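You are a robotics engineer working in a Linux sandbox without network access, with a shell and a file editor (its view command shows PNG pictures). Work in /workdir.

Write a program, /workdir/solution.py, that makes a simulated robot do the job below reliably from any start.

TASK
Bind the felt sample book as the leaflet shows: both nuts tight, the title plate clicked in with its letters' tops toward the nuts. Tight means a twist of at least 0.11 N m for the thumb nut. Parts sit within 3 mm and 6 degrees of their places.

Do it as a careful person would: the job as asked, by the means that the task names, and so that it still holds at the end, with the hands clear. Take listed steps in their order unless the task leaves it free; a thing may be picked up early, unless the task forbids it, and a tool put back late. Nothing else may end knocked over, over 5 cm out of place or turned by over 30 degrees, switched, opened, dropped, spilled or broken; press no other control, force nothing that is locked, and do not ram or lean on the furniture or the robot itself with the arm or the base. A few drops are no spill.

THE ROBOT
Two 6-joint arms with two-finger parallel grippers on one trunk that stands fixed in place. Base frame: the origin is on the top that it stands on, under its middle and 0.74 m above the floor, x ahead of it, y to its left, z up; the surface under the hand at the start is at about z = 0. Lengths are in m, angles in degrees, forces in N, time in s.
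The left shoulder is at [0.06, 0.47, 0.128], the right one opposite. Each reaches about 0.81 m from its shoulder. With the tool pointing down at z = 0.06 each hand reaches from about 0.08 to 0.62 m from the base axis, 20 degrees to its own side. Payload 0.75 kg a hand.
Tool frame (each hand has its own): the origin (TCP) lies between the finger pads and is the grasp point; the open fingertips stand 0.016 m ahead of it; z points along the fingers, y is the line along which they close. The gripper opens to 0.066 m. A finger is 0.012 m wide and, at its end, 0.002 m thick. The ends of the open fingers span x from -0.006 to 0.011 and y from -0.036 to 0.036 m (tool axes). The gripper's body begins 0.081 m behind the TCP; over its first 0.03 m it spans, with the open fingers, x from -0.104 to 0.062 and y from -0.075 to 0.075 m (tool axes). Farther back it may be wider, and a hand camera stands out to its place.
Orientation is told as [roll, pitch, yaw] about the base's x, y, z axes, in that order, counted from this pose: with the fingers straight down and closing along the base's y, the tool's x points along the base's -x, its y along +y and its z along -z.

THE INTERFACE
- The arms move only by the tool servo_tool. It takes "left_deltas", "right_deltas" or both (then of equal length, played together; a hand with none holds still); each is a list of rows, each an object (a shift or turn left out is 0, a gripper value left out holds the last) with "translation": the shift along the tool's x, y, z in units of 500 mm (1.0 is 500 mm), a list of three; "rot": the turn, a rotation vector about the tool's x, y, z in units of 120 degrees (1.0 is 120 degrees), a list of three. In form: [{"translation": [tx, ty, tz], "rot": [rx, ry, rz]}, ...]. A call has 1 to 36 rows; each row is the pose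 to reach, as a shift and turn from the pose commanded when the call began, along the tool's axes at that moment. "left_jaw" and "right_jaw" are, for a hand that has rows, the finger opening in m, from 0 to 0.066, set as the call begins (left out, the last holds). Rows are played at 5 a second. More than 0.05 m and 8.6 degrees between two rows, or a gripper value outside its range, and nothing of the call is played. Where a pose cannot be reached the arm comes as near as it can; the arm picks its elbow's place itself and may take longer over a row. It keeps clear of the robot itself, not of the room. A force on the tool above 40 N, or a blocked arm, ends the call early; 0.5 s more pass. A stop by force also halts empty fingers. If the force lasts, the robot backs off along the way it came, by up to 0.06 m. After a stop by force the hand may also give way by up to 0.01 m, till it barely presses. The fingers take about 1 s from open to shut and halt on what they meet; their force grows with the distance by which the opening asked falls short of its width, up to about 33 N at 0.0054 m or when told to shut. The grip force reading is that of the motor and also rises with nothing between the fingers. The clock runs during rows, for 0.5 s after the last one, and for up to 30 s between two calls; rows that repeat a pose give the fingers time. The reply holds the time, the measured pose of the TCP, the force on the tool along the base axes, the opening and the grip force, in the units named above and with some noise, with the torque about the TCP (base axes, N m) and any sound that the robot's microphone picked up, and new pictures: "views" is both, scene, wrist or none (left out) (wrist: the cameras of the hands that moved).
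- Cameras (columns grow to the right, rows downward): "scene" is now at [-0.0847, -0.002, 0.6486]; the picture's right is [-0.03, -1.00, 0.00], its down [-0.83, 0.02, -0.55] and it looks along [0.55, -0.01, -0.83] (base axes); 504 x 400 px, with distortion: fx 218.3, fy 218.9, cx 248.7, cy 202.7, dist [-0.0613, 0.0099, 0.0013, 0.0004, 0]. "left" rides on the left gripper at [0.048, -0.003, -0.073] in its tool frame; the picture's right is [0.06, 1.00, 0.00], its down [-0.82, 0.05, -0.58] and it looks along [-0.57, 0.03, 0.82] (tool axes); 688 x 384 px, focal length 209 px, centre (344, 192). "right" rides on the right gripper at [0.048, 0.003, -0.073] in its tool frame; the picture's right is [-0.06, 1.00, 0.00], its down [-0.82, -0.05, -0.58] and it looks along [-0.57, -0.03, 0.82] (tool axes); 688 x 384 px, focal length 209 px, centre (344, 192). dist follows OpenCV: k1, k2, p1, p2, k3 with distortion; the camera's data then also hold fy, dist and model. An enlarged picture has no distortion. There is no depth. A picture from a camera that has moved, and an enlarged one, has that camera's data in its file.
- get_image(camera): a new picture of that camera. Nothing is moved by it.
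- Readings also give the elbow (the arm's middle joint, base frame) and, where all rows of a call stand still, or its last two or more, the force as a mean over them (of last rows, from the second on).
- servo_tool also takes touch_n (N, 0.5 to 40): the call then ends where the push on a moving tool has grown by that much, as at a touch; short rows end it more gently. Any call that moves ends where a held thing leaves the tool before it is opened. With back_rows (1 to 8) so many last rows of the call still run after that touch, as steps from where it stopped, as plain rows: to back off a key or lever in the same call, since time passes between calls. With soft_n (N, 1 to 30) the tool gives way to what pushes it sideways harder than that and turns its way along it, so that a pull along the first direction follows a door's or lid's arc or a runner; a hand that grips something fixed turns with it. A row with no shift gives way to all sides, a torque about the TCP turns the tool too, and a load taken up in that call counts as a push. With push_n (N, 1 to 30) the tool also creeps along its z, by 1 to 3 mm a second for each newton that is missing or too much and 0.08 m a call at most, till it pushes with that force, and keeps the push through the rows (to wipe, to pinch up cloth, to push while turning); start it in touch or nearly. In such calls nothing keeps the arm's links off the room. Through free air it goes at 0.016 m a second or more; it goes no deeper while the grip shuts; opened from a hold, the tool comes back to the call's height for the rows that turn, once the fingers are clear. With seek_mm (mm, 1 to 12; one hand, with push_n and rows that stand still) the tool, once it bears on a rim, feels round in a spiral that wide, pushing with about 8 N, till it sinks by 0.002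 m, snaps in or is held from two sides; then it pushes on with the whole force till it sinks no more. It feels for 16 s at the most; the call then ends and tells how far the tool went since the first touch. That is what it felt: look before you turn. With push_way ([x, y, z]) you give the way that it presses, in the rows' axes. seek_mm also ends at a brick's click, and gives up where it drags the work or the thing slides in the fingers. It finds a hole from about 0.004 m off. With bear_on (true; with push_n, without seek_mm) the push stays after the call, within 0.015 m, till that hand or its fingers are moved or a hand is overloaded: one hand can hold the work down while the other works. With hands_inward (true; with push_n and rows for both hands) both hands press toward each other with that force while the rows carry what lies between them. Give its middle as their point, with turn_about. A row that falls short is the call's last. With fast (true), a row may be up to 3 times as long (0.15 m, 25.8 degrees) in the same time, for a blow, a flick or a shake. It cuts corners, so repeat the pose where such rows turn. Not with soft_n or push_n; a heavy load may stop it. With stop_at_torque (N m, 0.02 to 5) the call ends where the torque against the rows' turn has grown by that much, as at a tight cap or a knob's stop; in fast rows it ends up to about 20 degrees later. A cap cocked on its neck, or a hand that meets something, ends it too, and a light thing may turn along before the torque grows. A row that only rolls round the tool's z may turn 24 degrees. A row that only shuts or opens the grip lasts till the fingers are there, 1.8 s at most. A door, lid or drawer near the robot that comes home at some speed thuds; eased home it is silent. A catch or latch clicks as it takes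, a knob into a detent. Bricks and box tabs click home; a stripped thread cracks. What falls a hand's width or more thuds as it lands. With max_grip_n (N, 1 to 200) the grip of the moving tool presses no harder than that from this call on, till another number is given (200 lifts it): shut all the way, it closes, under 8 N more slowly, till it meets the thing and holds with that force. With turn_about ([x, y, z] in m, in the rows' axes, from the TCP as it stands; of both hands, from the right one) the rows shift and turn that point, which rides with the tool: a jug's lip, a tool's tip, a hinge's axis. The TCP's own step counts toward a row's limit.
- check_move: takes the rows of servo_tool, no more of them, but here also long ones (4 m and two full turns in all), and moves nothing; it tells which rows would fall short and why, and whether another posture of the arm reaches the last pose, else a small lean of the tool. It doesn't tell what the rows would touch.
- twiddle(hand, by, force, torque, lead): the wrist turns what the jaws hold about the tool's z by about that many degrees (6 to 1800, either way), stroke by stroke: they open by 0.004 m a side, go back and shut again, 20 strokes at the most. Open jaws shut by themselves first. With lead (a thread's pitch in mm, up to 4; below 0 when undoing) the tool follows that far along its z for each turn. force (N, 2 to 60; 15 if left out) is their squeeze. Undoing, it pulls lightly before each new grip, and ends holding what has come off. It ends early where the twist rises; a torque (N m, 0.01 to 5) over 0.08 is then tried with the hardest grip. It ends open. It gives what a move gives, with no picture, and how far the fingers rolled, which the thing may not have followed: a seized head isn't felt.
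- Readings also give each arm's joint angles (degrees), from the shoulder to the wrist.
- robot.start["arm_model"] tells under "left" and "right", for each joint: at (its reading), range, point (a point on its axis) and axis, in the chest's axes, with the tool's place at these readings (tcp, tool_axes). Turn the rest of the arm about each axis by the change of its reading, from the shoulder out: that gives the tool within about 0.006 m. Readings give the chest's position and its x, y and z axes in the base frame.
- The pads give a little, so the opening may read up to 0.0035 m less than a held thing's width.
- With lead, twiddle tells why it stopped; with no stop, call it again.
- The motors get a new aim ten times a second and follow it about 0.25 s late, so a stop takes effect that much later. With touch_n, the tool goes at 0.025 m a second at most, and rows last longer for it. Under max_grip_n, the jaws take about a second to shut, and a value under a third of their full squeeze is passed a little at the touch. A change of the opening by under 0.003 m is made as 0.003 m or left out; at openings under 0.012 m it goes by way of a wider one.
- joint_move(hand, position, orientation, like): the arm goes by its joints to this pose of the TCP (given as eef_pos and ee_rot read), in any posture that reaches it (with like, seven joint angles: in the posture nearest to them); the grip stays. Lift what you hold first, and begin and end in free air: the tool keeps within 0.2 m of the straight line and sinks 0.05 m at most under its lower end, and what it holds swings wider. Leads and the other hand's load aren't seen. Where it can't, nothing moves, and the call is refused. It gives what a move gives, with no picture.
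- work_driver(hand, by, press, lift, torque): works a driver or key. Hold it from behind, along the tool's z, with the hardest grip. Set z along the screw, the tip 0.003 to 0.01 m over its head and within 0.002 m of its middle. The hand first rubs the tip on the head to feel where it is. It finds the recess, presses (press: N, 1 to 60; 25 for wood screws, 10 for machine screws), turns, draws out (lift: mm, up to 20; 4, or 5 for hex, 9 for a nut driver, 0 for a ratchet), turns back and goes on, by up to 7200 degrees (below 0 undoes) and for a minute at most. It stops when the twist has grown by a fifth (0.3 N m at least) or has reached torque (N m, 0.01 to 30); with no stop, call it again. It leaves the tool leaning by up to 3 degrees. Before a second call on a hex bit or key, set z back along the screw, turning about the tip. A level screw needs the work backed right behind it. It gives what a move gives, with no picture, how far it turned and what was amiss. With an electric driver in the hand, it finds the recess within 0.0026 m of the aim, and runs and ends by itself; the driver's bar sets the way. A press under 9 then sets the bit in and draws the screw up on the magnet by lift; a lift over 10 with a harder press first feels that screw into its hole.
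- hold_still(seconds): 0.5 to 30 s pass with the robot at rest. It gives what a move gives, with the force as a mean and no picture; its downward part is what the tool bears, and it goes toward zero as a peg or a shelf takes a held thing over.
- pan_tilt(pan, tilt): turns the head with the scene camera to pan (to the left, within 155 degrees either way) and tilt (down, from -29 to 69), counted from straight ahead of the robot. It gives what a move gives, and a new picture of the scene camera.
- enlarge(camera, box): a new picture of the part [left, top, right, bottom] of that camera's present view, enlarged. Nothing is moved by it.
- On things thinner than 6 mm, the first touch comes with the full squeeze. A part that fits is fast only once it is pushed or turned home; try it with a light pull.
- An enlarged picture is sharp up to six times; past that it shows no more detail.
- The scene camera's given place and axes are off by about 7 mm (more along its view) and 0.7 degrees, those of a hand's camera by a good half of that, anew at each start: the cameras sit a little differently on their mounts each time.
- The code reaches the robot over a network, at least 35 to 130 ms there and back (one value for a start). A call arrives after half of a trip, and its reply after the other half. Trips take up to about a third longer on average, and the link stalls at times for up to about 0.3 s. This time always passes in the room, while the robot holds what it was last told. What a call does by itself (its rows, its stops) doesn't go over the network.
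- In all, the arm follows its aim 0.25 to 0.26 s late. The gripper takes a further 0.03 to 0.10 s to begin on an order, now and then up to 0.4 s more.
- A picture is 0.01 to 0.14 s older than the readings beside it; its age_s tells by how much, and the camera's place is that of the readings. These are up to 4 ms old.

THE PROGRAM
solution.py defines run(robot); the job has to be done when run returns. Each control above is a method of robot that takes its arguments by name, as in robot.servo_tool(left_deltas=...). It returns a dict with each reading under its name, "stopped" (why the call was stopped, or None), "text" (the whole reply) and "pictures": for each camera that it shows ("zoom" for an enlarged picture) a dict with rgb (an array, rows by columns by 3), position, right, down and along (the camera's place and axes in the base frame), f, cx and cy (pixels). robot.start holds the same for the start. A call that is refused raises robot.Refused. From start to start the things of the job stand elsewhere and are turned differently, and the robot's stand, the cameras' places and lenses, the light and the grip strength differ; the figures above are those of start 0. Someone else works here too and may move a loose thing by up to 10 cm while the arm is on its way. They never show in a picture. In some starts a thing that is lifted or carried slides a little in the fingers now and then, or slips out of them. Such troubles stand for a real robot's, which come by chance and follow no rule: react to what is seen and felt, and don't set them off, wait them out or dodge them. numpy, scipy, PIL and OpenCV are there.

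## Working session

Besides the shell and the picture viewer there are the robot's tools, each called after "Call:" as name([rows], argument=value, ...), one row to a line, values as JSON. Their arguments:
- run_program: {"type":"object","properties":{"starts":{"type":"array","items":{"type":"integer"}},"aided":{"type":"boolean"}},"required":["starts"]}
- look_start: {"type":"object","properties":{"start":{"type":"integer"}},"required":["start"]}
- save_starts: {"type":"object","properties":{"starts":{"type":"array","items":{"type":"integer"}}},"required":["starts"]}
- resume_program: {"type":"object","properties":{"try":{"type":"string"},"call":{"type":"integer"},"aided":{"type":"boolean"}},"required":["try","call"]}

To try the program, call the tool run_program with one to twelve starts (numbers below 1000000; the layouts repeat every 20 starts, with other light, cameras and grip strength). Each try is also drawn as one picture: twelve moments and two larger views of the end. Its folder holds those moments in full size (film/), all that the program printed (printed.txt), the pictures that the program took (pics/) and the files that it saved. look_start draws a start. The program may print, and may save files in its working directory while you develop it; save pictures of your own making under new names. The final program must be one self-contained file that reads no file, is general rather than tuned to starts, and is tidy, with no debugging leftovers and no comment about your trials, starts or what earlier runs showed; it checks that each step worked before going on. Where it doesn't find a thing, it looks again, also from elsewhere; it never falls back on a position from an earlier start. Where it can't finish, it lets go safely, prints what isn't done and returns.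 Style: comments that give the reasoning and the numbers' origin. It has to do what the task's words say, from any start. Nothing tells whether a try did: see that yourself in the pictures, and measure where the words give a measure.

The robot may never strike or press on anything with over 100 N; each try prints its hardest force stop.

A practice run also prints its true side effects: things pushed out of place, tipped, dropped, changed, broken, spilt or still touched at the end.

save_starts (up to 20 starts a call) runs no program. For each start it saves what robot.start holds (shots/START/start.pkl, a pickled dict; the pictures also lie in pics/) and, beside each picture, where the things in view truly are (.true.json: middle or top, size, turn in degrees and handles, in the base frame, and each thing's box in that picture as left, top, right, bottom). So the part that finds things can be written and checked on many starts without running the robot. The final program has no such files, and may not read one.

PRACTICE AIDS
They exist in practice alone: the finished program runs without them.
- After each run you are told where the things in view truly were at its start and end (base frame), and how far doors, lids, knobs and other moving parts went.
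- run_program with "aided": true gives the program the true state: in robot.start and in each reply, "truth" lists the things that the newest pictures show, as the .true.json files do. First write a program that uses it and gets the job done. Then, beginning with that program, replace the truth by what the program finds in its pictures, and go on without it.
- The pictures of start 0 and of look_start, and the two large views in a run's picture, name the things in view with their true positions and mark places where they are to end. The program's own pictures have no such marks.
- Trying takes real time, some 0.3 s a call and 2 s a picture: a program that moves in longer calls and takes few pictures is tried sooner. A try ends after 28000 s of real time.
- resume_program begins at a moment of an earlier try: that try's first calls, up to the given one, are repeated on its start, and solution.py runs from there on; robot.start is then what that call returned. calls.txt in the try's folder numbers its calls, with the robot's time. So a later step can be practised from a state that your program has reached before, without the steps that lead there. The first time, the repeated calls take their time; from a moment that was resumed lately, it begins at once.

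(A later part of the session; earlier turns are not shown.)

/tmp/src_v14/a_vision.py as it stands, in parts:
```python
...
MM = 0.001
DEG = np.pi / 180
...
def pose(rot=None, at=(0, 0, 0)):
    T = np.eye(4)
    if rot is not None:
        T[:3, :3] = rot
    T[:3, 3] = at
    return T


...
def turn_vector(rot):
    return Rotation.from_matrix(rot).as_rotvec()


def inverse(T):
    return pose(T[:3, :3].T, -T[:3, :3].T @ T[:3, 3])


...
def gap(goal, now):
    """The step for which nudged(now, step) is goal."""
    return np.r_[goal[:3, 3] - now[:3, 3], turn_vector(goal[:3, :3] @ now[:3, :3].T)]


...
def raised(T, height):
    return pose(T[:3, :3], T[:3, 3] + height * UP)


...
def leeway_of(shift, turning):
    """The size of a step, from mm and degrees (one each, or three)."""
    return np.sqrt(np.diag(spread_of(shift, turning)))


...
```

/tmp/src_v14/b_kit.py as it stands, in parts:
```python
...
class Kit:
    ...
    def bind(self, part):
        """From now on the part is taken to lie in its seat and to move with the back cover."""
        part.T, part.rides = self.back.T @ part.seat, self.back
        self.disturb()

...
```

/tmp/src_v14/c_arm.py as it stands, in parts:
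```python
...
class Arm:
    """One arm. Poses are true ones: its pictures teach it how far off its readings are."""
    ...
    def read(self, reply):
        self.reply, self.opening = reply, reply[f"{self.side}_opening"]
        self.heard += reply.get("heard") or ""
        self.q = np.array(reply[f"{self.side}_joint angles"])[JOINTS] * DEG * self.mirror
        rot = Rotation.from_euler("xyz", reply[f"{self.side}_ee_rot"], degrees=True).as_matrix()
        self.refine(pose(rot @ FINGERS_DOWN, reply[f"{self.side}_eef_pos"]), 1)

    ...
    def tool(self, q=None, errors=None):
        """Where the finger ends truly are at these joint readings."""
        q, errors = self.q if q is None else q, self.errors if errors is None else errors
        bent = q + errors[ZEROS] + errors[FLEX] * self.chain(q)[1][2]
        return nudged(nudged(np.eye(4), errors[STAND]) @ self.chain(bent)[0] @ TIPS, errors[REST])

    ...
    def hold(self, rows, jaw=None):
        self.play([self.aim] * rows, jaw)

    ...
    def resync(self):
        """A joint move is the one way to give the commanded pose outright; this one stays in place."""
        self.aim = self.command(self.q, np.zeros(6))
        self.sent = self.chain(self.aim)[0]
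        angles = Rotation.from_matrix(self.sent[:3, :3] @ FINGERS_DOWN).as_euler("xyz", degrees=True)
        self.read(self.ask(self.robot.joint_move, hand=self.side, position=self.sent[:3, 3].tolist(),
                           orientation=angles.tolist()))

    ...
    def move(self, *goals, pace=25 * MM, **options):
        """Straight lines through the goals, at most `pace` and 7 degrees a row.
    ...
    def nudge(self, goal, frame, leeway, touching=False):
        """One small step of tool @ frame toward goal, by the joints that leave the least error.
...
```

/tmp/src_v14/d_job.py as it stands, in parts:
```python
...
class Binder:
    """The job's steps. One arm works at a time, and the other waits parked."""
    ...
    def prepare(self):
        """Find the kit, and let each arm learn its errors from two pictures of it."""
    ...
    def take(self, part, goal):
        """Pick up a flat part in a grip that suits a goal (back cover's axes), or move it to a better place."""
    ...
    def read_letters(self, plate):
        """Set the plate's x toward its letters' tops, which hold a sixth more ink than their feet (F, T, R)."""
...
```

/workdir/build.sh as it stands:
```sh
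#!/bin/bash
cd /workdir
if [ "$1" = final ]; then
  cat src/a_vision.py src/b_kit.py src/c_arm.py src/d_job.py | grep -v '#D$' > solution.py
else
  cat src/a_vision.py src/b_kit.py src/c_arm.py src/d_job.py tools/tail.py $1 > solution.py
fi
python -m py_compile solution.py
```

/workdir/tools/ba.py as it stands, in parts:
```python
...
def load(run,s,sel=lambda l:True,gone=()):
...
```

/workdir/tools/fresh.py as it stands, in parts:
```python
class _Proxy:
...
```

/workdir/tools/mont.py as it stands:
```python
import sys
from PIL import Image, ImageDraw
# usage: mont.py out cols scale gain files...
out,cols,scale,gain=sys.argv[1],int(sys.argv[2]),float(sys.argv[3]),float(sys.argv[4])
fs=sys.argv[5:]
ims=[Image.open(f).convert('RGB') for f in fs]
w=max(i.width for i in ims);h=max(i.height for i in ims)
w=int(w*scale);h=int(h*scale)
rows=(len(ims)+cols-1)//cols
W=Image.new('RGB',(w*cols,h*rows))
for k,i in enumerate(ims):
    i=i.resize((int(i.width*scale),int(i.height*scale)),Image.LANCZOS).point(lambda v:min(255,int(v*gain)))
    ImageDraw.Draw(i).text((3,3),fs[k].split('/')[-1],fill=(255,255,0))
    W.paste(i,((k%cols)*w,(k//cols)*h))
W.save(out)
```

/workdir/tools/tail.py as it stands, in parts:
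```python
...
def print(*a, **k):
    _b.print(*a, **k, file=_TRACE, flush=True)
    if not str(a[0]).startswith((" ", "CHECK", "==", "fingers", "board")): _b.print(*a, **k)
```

View /tmp/m.png

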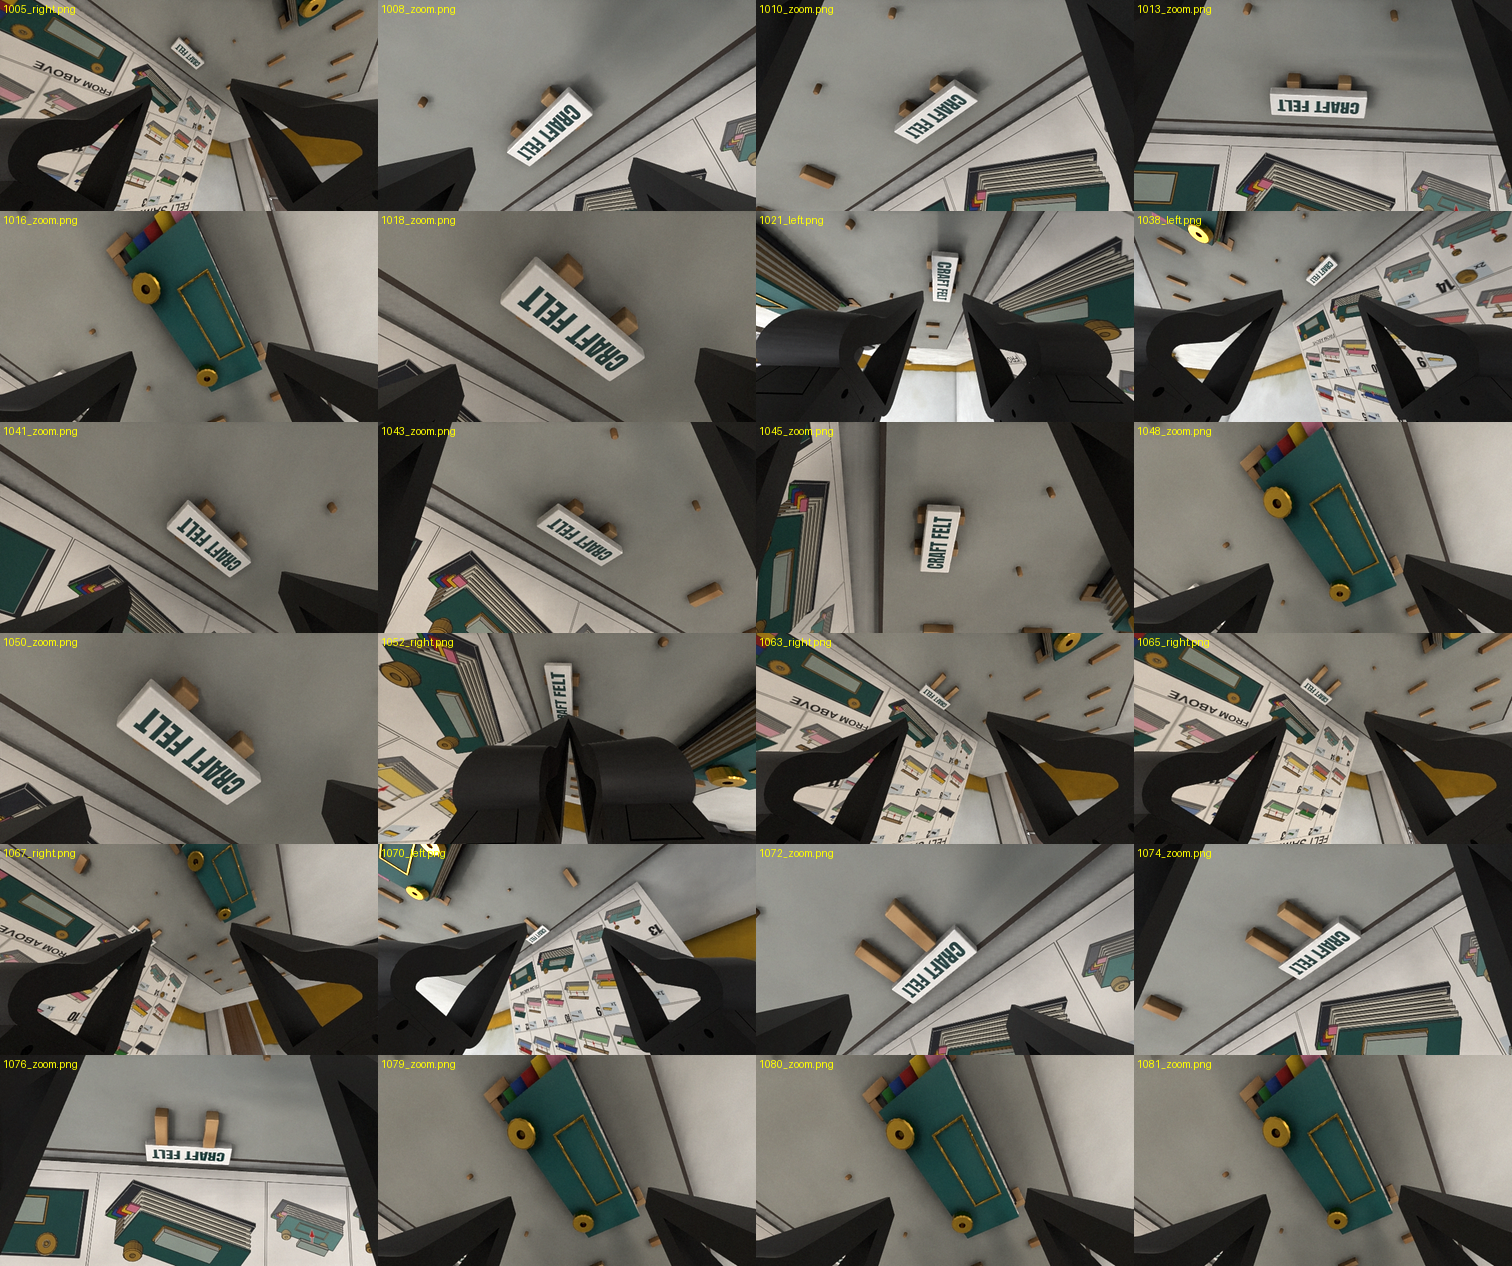

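```bash
cd /workdir && sed -n '885,1003p' runs/071_start249/calls.txt | cut -c1-160 | tr '\n' ';'; cat runs/071_start249/pics/1021_left.json; cat runs/071_start249/printed.txt; cd runs/071_start249/pics;  python /workdir/tools/mont.py /tmp/m.png 3 0.75 1.3 941_left.png 947_left.png 950_zoom.png 952_zoom.png 954_right.png 973_right.png 977_zoom.png 984_zoom.png 986_right.png 1021_left.png 1130_zoom.png 1138_zoom.png
```

```text
885 1150.9 s servo_tool;886 1151.8 s servo_tool;887 1153.7 s servo_tool;888 1153.8 s get_image;889 1159.8 s servo_tool;890 1163.5 s servo_tool;891 1163.6 s enlarge;892 1166.7 s servo_tool;893 1166.8 s enlarge;894 1170.6 s servo_tool;895 1170.7 s get_image;896 1172.5 s servo_tool;897 1173.7 s servo_tool;898 1174.9 s servo_tool;899 1176.1 s servo_tool;900 1177.3 s servo_tool;901 1178.5 s servo_tool;902 1179.7 s servo_tool;903 1180.9 s servo_tool;904 1182.1 s servo_tool;905 1183.3 s servo_tool;906 1184.5 s servo_tool;907 1185.8 s servo_tool;908 1187.0 s servo_tool;909 1188.2 s servo_tool;910 1189.2 s servo_tool;911 1190.4 s servo_tool;912 1192.2 s servo_tool;913 1195.5 s servo_tool;914 1195.6 s get_image;915 1199.7 s servo_tool;916 1204.2 s servo_tool;917 1204.3 s enlarge;918 1209.3 s servo_tool;919 1209.6 s enlarge;920 1213.9 s servo_tool;921 1217.5 s servo_tool;922 1217.6 s enlarge;923 1220.8 s servo_tool;924 1220.8 s enlarge;925 1224.6 s servo_tool;926 1224.7 s get_image;927 1226.4 s servo_tool;928 1227.7 s servo_tool;929 1228.8 s servo_tool;930 1230.0 s servo_tool;931 1231.4 s servo_tool;932 1232.6 s servo_tool;933 1233.8 s servo_tool;934 1235.0 s servo_tool;935 1236.3 s servo_tool;936 1237.5 s servo_tool;937 1238.7 s servo_tool;938 1239.9 s servo_tool;939 1241.0 s servo_tool;940 1242.2 s servo_tool;941 1243.2 s servo_tool;942 1244.6 s servo_tool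;943 1246.4 s servo_tool;944 1249.6 s servo_tool;945 1249.7 s get_image;946 1253.8 s servo_tool;947 1258.2 s servo_tool;948 1258.3 s enlarge;949 1262.7 s servo_tool;950 1262.8 s enlarge;951 1267.4 s servo_tool;952 1267.4 s enlarge;953 1271.9 s servo_tool;954 1275.6 s servo_tool;955 1275.6 s enlarge;956 1278.7 s servo_tool;957 1278.8 s enlarge;958 1282.6 s servo_tool;959 1287.6 s servo_tool;960 1287.7 s get_image;961 1289.2 s servo_tool;962 1290.4 s servo_tool;963 1291.6 s servo_tool;964 1292.8 s servo_tool;965 1294.0 s servo_tool;966 1295.3 s servo_tool;967 1296.5 s servo_tool;968 1297.7 s servo_tool;969 1298.9 s servo_tool;970 1299.9 s servo_tool;971 1300.8 s servo_tool;972 1301.8 s servo_tool;973 1303.8 s servo_tool;974 1305.7 s servo_tool;975 1307.1 s servo_tool;976 1310.5 s servo_tool;977 1310.6 s get_image;978 1314.8 s servo_tool;979 1319.3 s servo_tool;980 1319.4 s enlarge;981 1324.2 s servo_tool;982 1324.3 s enlarge;983 1329.5 s servo_tool;984 1329.6 s enlarge;985 1334.4 s servo_tool;986 1334.5 s enlarge;987 1337.8 s servo_tool;988 1337.9 s enlarge;989 1341.2 s servo_tool;990 1341.3 s get_image;991 1343.2 s servo_tool;992 1344.4 s servo_tool;993 1345.5 s servo_tool;994 1346.7 s servo_tool;995 1350.0 s servo_tool;996 1351.6 s servo_tool;997 1352.6 s servo_tool;998 1353.8 s servo_tool;999 1355.6 s servo_tool;1000 1358.0 s servo_tool;1001 1358.1 s get_image;1002 1360.2 s servo_tool;1003 1360.3 s get_image;{"position": [0.4644, 0.0782, 0.1001], "right": [0.9987, 0.04, -0.0302], "down": [0.0452, -0.4594, 0.8871], "along": [0.0216, -0.8874, -0.4606], "f": 208.6, "cx": 344.0, "cy": 192.0, "age_s": 0.024}spacer 5: stopped in row 19 (right hand): the held thing left the tool; the commanded pose is now the measured one
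thumb nut: the book has left its nest
title plate: the fingers missed it
title plate: the fingers missed it
title plate: the fingers missed it
title plate: it lay badly and has been moved
title plate: it is not where it was
Stopped: the title plate is nowhere to be seen. Not done: title plate
```

View /tmp/m.png

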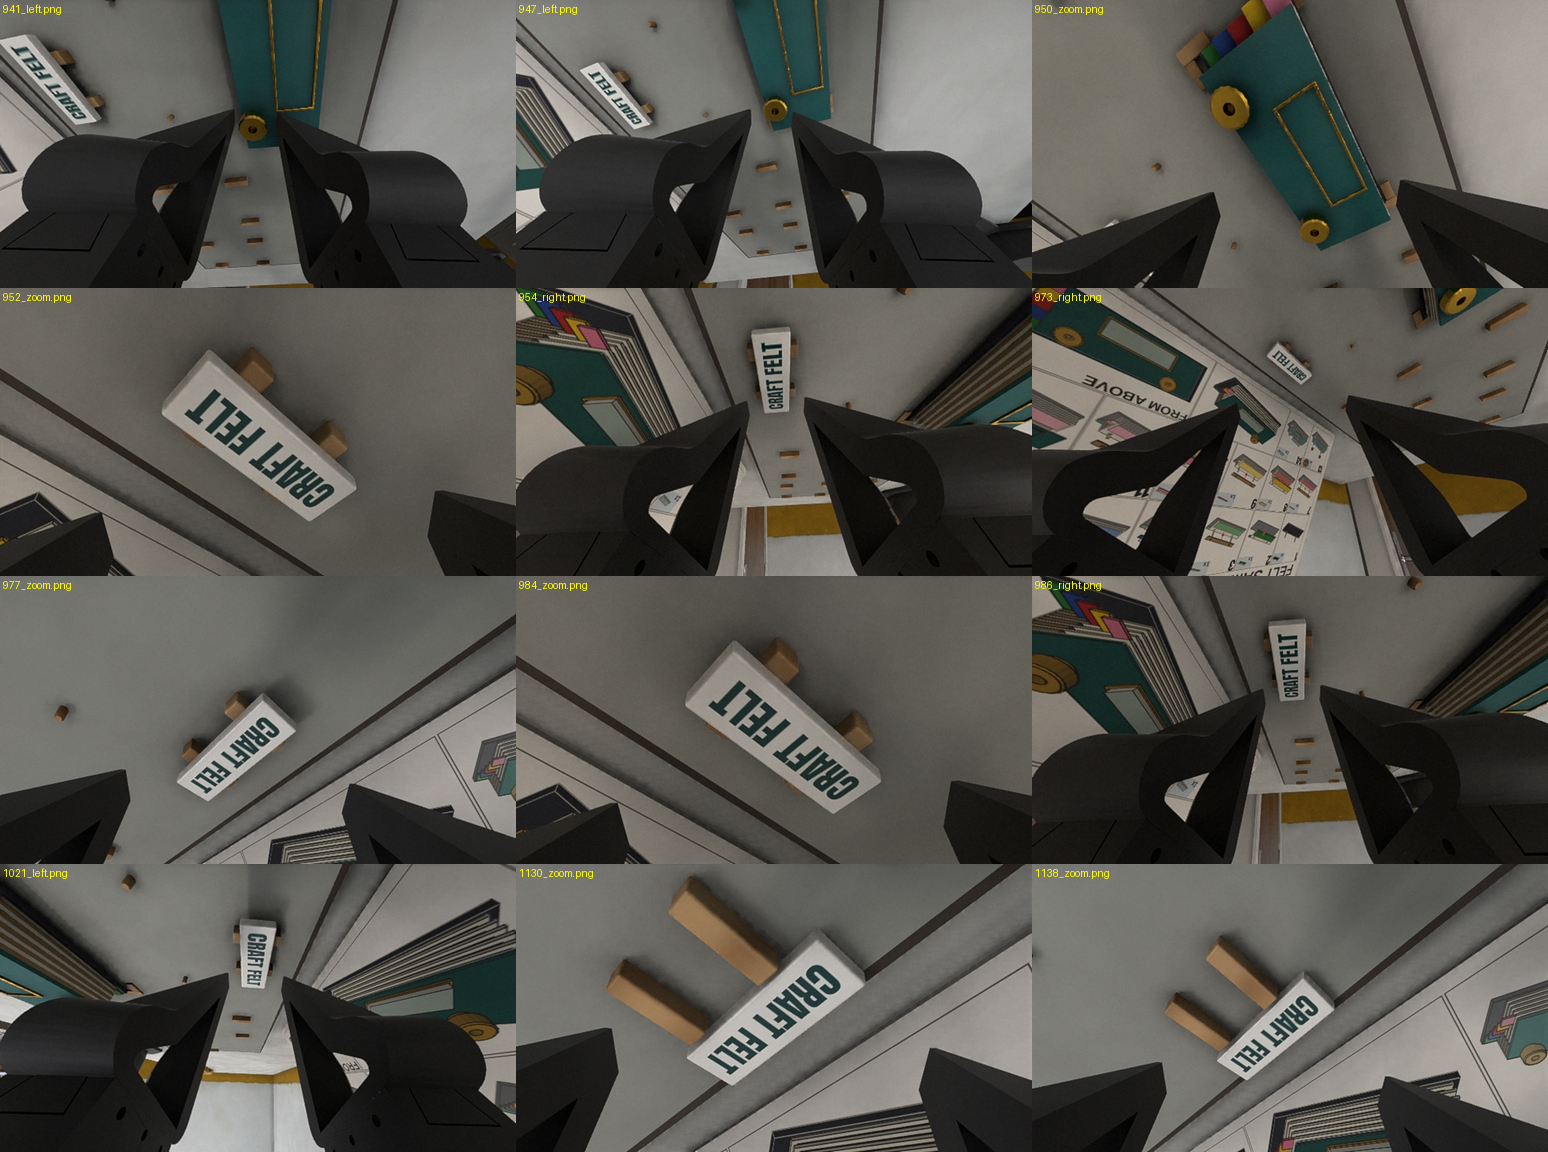

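Call:
save_starts(starts=[249,270])

```text
shots/249: start.pkl, pics/000_scene.true.json, pics/000_right.true.json, pics/000_left.true.json
shots/270: start.pkl, pics/000_scene.true.json, pics/000_right.true.json, pics/000_left.true.json
```

```bash
cd /workdir && cat > /tmp/x.py <<'EOF'
exec(open('/workdir/tools/fresh.py').read().split('def _snap')[0])
def _run(robot):
    s = robot.start
    print("AT", {k: v for k, v in s.items() if k.startswith(("right", "left")) and k != "pictures"})
    r = robot.get_image(camera="right"); print("TRUTH", [t for t in r.get("truth", []) if "plate" in str(t)])
    r = robot.enlarge(camera="right", box=[230, 90, 460, 220])
    r = robot.enlarge(camera="scene", box=[200, 160, 300, 240])
    b = Binder(_Proxy(robot, _pickle.load(open('/workdir/shots/249/start.pkl', 'rb'))))
    for a in b.arms:
        a.read(robot.start); a.resync()
    a = b.arms[1]; a.hold(2, jaw=0.034); a.move(raised(a.tool(), 0.06))
    _find_kit = b.find_kit
    def find_kit():
        kit = _find_kit()
        for p in kit.pages: kit.bind(p)
        for n, y in zip(kit.nuts, (40, -40)):
            n.seat = pose(at=np.array([0, y, 33]) * MM); kit.bind(n)
        return kit
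    b.find_kit = find_kit
    b.find, real = (lambda p: True), b.find
    b.prepare()
    del b.find_kit, b.find; b.checkpoint("prepared")
    _settle = Arm.settle
    def settle(self, goal, frame, leeway, tries=12, touching=False):
        for k in range(tries):
            print("    settle", k, gap(goal, self.tool() @ frame) / leeway_of(1, 1), self.reply[f"{self.side}_force"], self.q / DEG)
            if np.all(np.abs(gap(goal, self.tool() @ frame)) < leeway * [1, 1, 1, 2, 2, 1]):
                return
            self.nudge(goal, frame, leeway, touching)
    Arm.settle = settle
    p = b.kit.plate
    b.read_letters(p)
    print("plate", p.T[:3, 3] / MM, turn_vector(p.T[:3, :3]) / DEG, (inverse(b.kit.board.T) @ p.T)[:3, 3] / MM)
    arm = b.take(p, raised(p.seat, 0.002))
    print("took", arm.side, arm.opening)
EOF
./build.sh /tmp/x.py
```

```text
(no output)
```

Call:
resume_program(try="071_start249", call=909, aided=true)

```text
start 249: the program ran to its end; ended at 1235 s after 33 calls; force stops 0; side effects: felt title is still touched; picture: runs/073_start249/film.png
truly, at the start (base frame, m): green sample leaf middle [0.275, 0.164, 0.022], turned -90.0 degrees; spacer strip middle [0.275, 0.325, 0.022], turned -90.0 degrees; blue sample leaf middle [0.455, -0.186, 0.022], turned -90.0 degrees; spacer strip middle [0.365, 0.325, 0.022], turned -90.0 degrees; red sample leaf middle [0.455, 0.164, 0.022], turned -90.0 degrees; spacer strip middle [0.455, 0.325, 0.022], turned -90.0 degrees; yellow sample leaf middle [0.275, -0.186, 0.022], turned -90.0 degrees; spacer strip middle [0.275, -0.345, 0.022], turned -90.0 degrees; pink sample leaf middle [0.365, 0.164, 0.022], turned -90.0 degrees; spacer strip middle [0.365, -0.345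, 0.022], turned -90.0 degrees; front cover middle [0.365, -0.181, 0.023], turned -90.0 degrees; thumb nut middle [0.5, -0.034, 0.019], turned 167.0 degrees; thumb nut middle [0.432, -0.089, 0.019], turned -44.0 degrees; title plate middle [0.465, -0.01, 0.023], turned -90.0 degrees; back cover middle [0.305, -0.01, 0.033], turned -90.0 degrees; sample book kit board middle [0.365, -0.01, 0.01], turned -90.0 degrees
truly, at the end (base frame, m): green sample leaf middle [0.302, -0.012, 0.021], turned -92.0 degrees; spacer strip middle [0.321, -0.01, 0.022], turned -92.0 degrees; blue sample leaf middle [0.304, -0.011, 0.026], turned -92.0 degrees; spacer strip middle [0.321, -0.011, 0.027], turned -92.0 degrees; red sample leaf middle [0.303, -0.011, 0.031], turned -92.0 degrees; spacer strip middle [0.321, -0.01, 0.032], turned -92.0 degrees; yellow sample leaf middle [0.303, -0.012, 0.036], turned -92.0 degrees; spacer strip middle [0.321, -0.01, 0.037], turned -92.0 degrees; pink sample leaf middle [0.303, -0.011, 0.041], turned -92.0 degrees; spacer strip middle [0.321, -0.01, 0.041], turned 88.0 degrees; front cover middle [0.304, -0.006, 0.046], turned -92.0 degrees; thumb nut middle [0.32, -0.05, 0.053], turned 161.0 degrees; thumb nut middle [0.323, 0.03, 0.052], turned -123.0 degrees; title plate middle [0.465, -0.01, 0.023], turned -90.0 degrees; sample book kit board middle [0.365, -0.01, 0.01], turned -90.0 degrees; leaflet middle [0.625, -0.01, 0.133], turned -90.0 degrees
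AT {'left_eef_pos': [0.1556, 0.283, 0.1658], 'left_ee_rot': [0.1, 1.3, -92.3], 'left_force': [0.1, -1.4, 0.1], 'left_mean force': [0.86, -1.01, -0.29], 'left_torque': [0.0, -0.01, 0.0], 'left_opening': 0.026, 'left_gripper_force': 0.0, 'left_joint angles': [63.7, -26.5, 0.0, 127.6, -0.8, 80.1, -28.5], 'left_elbow': [0.0241, 0.5419, 0.4229], 'right_eef_pos': [0.4665, -0.0117, 0.0481], 'right_ee_rot': [-1.0, -22.2, 92.2], 'right_force': [-2.1, -3.4, -0.9], 'right_mean force': [-3.35, -2.96, -1.02], 'right_torque': [-0.03, 0.06, 0.01], 'right_opening': 0.0, 'right_gripper_force': 25.6, 'right_joint angles': [43.3, 47.8, 0.0, 52.2, 17.4, 65.2, -54.0], 'right_elbow': [0.2509, -0.29, 0.285], "right joints allow a turn about the tool's z of": [230.0, -120.0]}
TRUTH [{'name': 'title plate', 'centre': [0.465, -0.01, 0.023], 'size': [0.06, 0.02, 0.006], 'yaw': -90.0, 'tilt': 0, 'foot_top_z': [0.02, 0.026]}]
plate [457.68  -1.31  19.94] [0.01 0.01 1.5 ] [99.72  0.08 19.94]
took right 0.0188
real 19 cpu 4
```

```bash
cd /workdir/runs/073_start249 && cat trace.txt | cut -c1-220; ls pics/*.png | tail -22;  python /workdir/tools/mont.py /tmp/m.png 2 1 1.5 $(ls pics/*.png | sort -t/ -k2 -n | awk -F'[/_]' '$2>=955' | head -4)
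```

```text
AT {'left_eef_pos': [0.1556, 0.283, 0.1658], 'left_ee_rot': [0.1, 1.3, -92.3], 'left_force': [0.1, -1.4, 0.1], 'left_mean force': [0.86, -1.01, -0.29], 'left_torque': [0.0, -0.01, 0.0], 'left_opening': 0.026, 'left_gripp
TRUTH [{'name': 'title plate', 'centre': [0.465, -0.01, 0.023], 'size': [0.06, 0.02, 0.006], 'yaw': -90.0, 'tilt': 0, 'foot_top_z': [0.02, 0.026]}]
board [ 0.36 -0.    0.  ] [0.  0.  1.5] 0.64570254
fingers 1.0 [ 47.4   -1.27 -91.3 ]
  look 0 call 15 left blur 26.9 met 0.98 of 351 back cover:8/8 thumb nut:10/14 thumb nut:3/3
  look 1 call 17 left blur 3.5 met 0.96 of 376 back cover:14/16 thumb nut:14/19 thumb nut:15/18
fingers 1.0 [ 45.94   1.37 -87.54]
  look 2 call 22 right blur 27.0 met 0.93 of 334 back cover:0/3 thumb nut:2/6 thumb nut:3/5
  look 3 call 24 right blur 3.1 met 0.97 of 381 back cover:2/5 thumb nut:11/11 thumb nut:21/25
CHECKPOINT 25 prepared
  look 4 call 27 right blur 8.9 met 0.94 of 307 back cover:0/0 thumb nut:0/0 thumb nut:0/0
  ink 0.43339255 1.2515298
plate [457.68  -1.31  19.94] [0.01 0.01 1.5 ] [99.72  0.08 19.94]
  look 5 call 29 right blur 1.6 met 0.77 of 212 back cover:0/0 thumb nut:0/0 thumb nut:0/0
    settle 0 [ 0.33 -0.7  -8.97  0.28  0.12 -0.16] [-4.9, -4.7, -1.4] [43.49 48.67 49.94 17.31 67.22 53.26]
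    settle 1 [ 0.1  -0.58 -2.89  0.05  0.17  0.15] [-1.0, -2.0, -1.7] [43.45 48.71 51.1  17.52 65.81 53.39]
    settle 2 [ 0.59 -0.05  0.3   0.15  0.21  0.01] [-1.7, -1.8, -1.4] [43.47 48.73 51.66 17.51 65.32 53.66]
  shut 0.0188 [  -0.49    3.74    5.81 1000.  ]
took right 0.0188
real 19 cpu 4
pics/970_right.png
pics/971_zoom.png
pics/972_zoom.png
pics/983_zoom.png
pics/985_left.png
pics/987_left.png
pics/990_zoom.png
pics/992_right.png
pics/994_right.png
pics/997_zoom.png
pics/999_right.png
```

```bash
cd /workdir/runs && grep -l "title plate: the fingers missed" */printed.txt; echo; grep -h "the fingers missed" 0[5-7]*/printed.txt | sort | uniq -c; cd 073_start249;  python /workdir/tools/mont.py /tmp/m.png 2 1 1.5 pics/970_right.png pics/971_zoom.png pics/972_zoom.png pics/999_right.png; cd ../071_start270; tail -110 calls.txt | awk '{printf "%s %s %s;", $1,$2,substr($4,1,3)}'
```

```text
057_start211/printed.txt
071_start249/printed.txt
071_start270/printed.txt

      2 front cover: the fingers missed it
      1 spacer 2: the fingers missed it
      2 thumb nut: the fingers missed it
      5 title plate: the fingers missed it
982 1397.4 ser;983 1398.4 ser;984 1399.5 ser;985 1400.5 ser;986 1401.5 ser;987 1402.4 ser;988 1404.3 ser;989 1407.3 ser;990 1407.5 get;991 1409.1 ser;992 1409.9 ser;993 1411.0 ser;994 1412.0 ser;995 1413.0 ser;996 1414.4 ser;997 1415.5 ser;998 1416.3 ser;999 1417.1 ser;1000 1418.0 ser;1001 1419.4 ser;1002 1422.0 ser;1003 1422.1 get;1004 1423.8 ser;1005 1424.7 ser;1006 1425.6 ser;1007 1426.4 ser;1008 1427.5 ser;1009 1428.3 ser;1010 1428.5 get;1011 1429.6 ser;1012 1430.5 ser;1013 1431.5 ser;1014 1432.4 ser;1015 1433.8 ser;1016 1435.7 ser;1017 1435.8 get;1018 1440.6 ser;1019 1440.8 enl;1020 1444.4 ser;1021 1444.5 get;1022 1446.2 ser;1023 1447.6 ser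;1024 1448.8 ser;1025 1450.0 ser;1026 1451.3 ser;1027 1452.5 ser;1028 1453.8 ser;1029 1455.1 ser;1030 1456.4 ser;1031 1457.7 ser;1032 1458.9 ser;1033 1460.2 ser;1034 1461.4 ser;1035 1462.7 ser;1036 1463.7 ser;1037 1465.0 ser;1038 1467.0 ser;1039 1470.1 ser;1040 1470.3 get;1041 1472.6 ser;1042 1472.7 enl;1043 1477.4 ser;1044 1477.5 enl;1045 1481.6 ser;1046 1481.8 enl;1047 1485.4 ser;1048 1485.5 enl;1049 1488.6 ser;1050 1488.8 enl;1051 1492.1 ser;1052 1492.3 get;1053 1494.0 ser;1054 1495.2 ser;1055 1496.5 ser;1056 1497.7 ser;1057 1498.9 ser;1058 1500.2 ser;1059 1501.7 ser;1060 1502.9 ser;1061 1504.2 ser;1062 1505.4 ser;1063 1506.6 ser;1064 1507.9 ser;1065 1509.3 ser;1066 1510.5 ser;1067 1513.6 ser;1068 1515.1 ser;1069 1515.2 enl;1070 1517.3 ser;1071 1518.6 ser;1072 1519.8 ser;1073 1521.1 ser;1074 1522.3 ser;1075 1523.5 ser;1076 1524.9 ser;1077 1525.0 enl;1078 1526.8 ser;1079 1528.4 ser;1080 1528.5 enl;1081 1530.6 ser;1082 1532.5 ser;1083 1533.8 ser;1084 1535.1 ser;1085 1536.3 ser;1086 1537.6 ser;1087 1538.9 ser;1088 1540.8 ser;1089 1542.4 ser;1090 1542.6 enl;1091 1546.4 ser;
```

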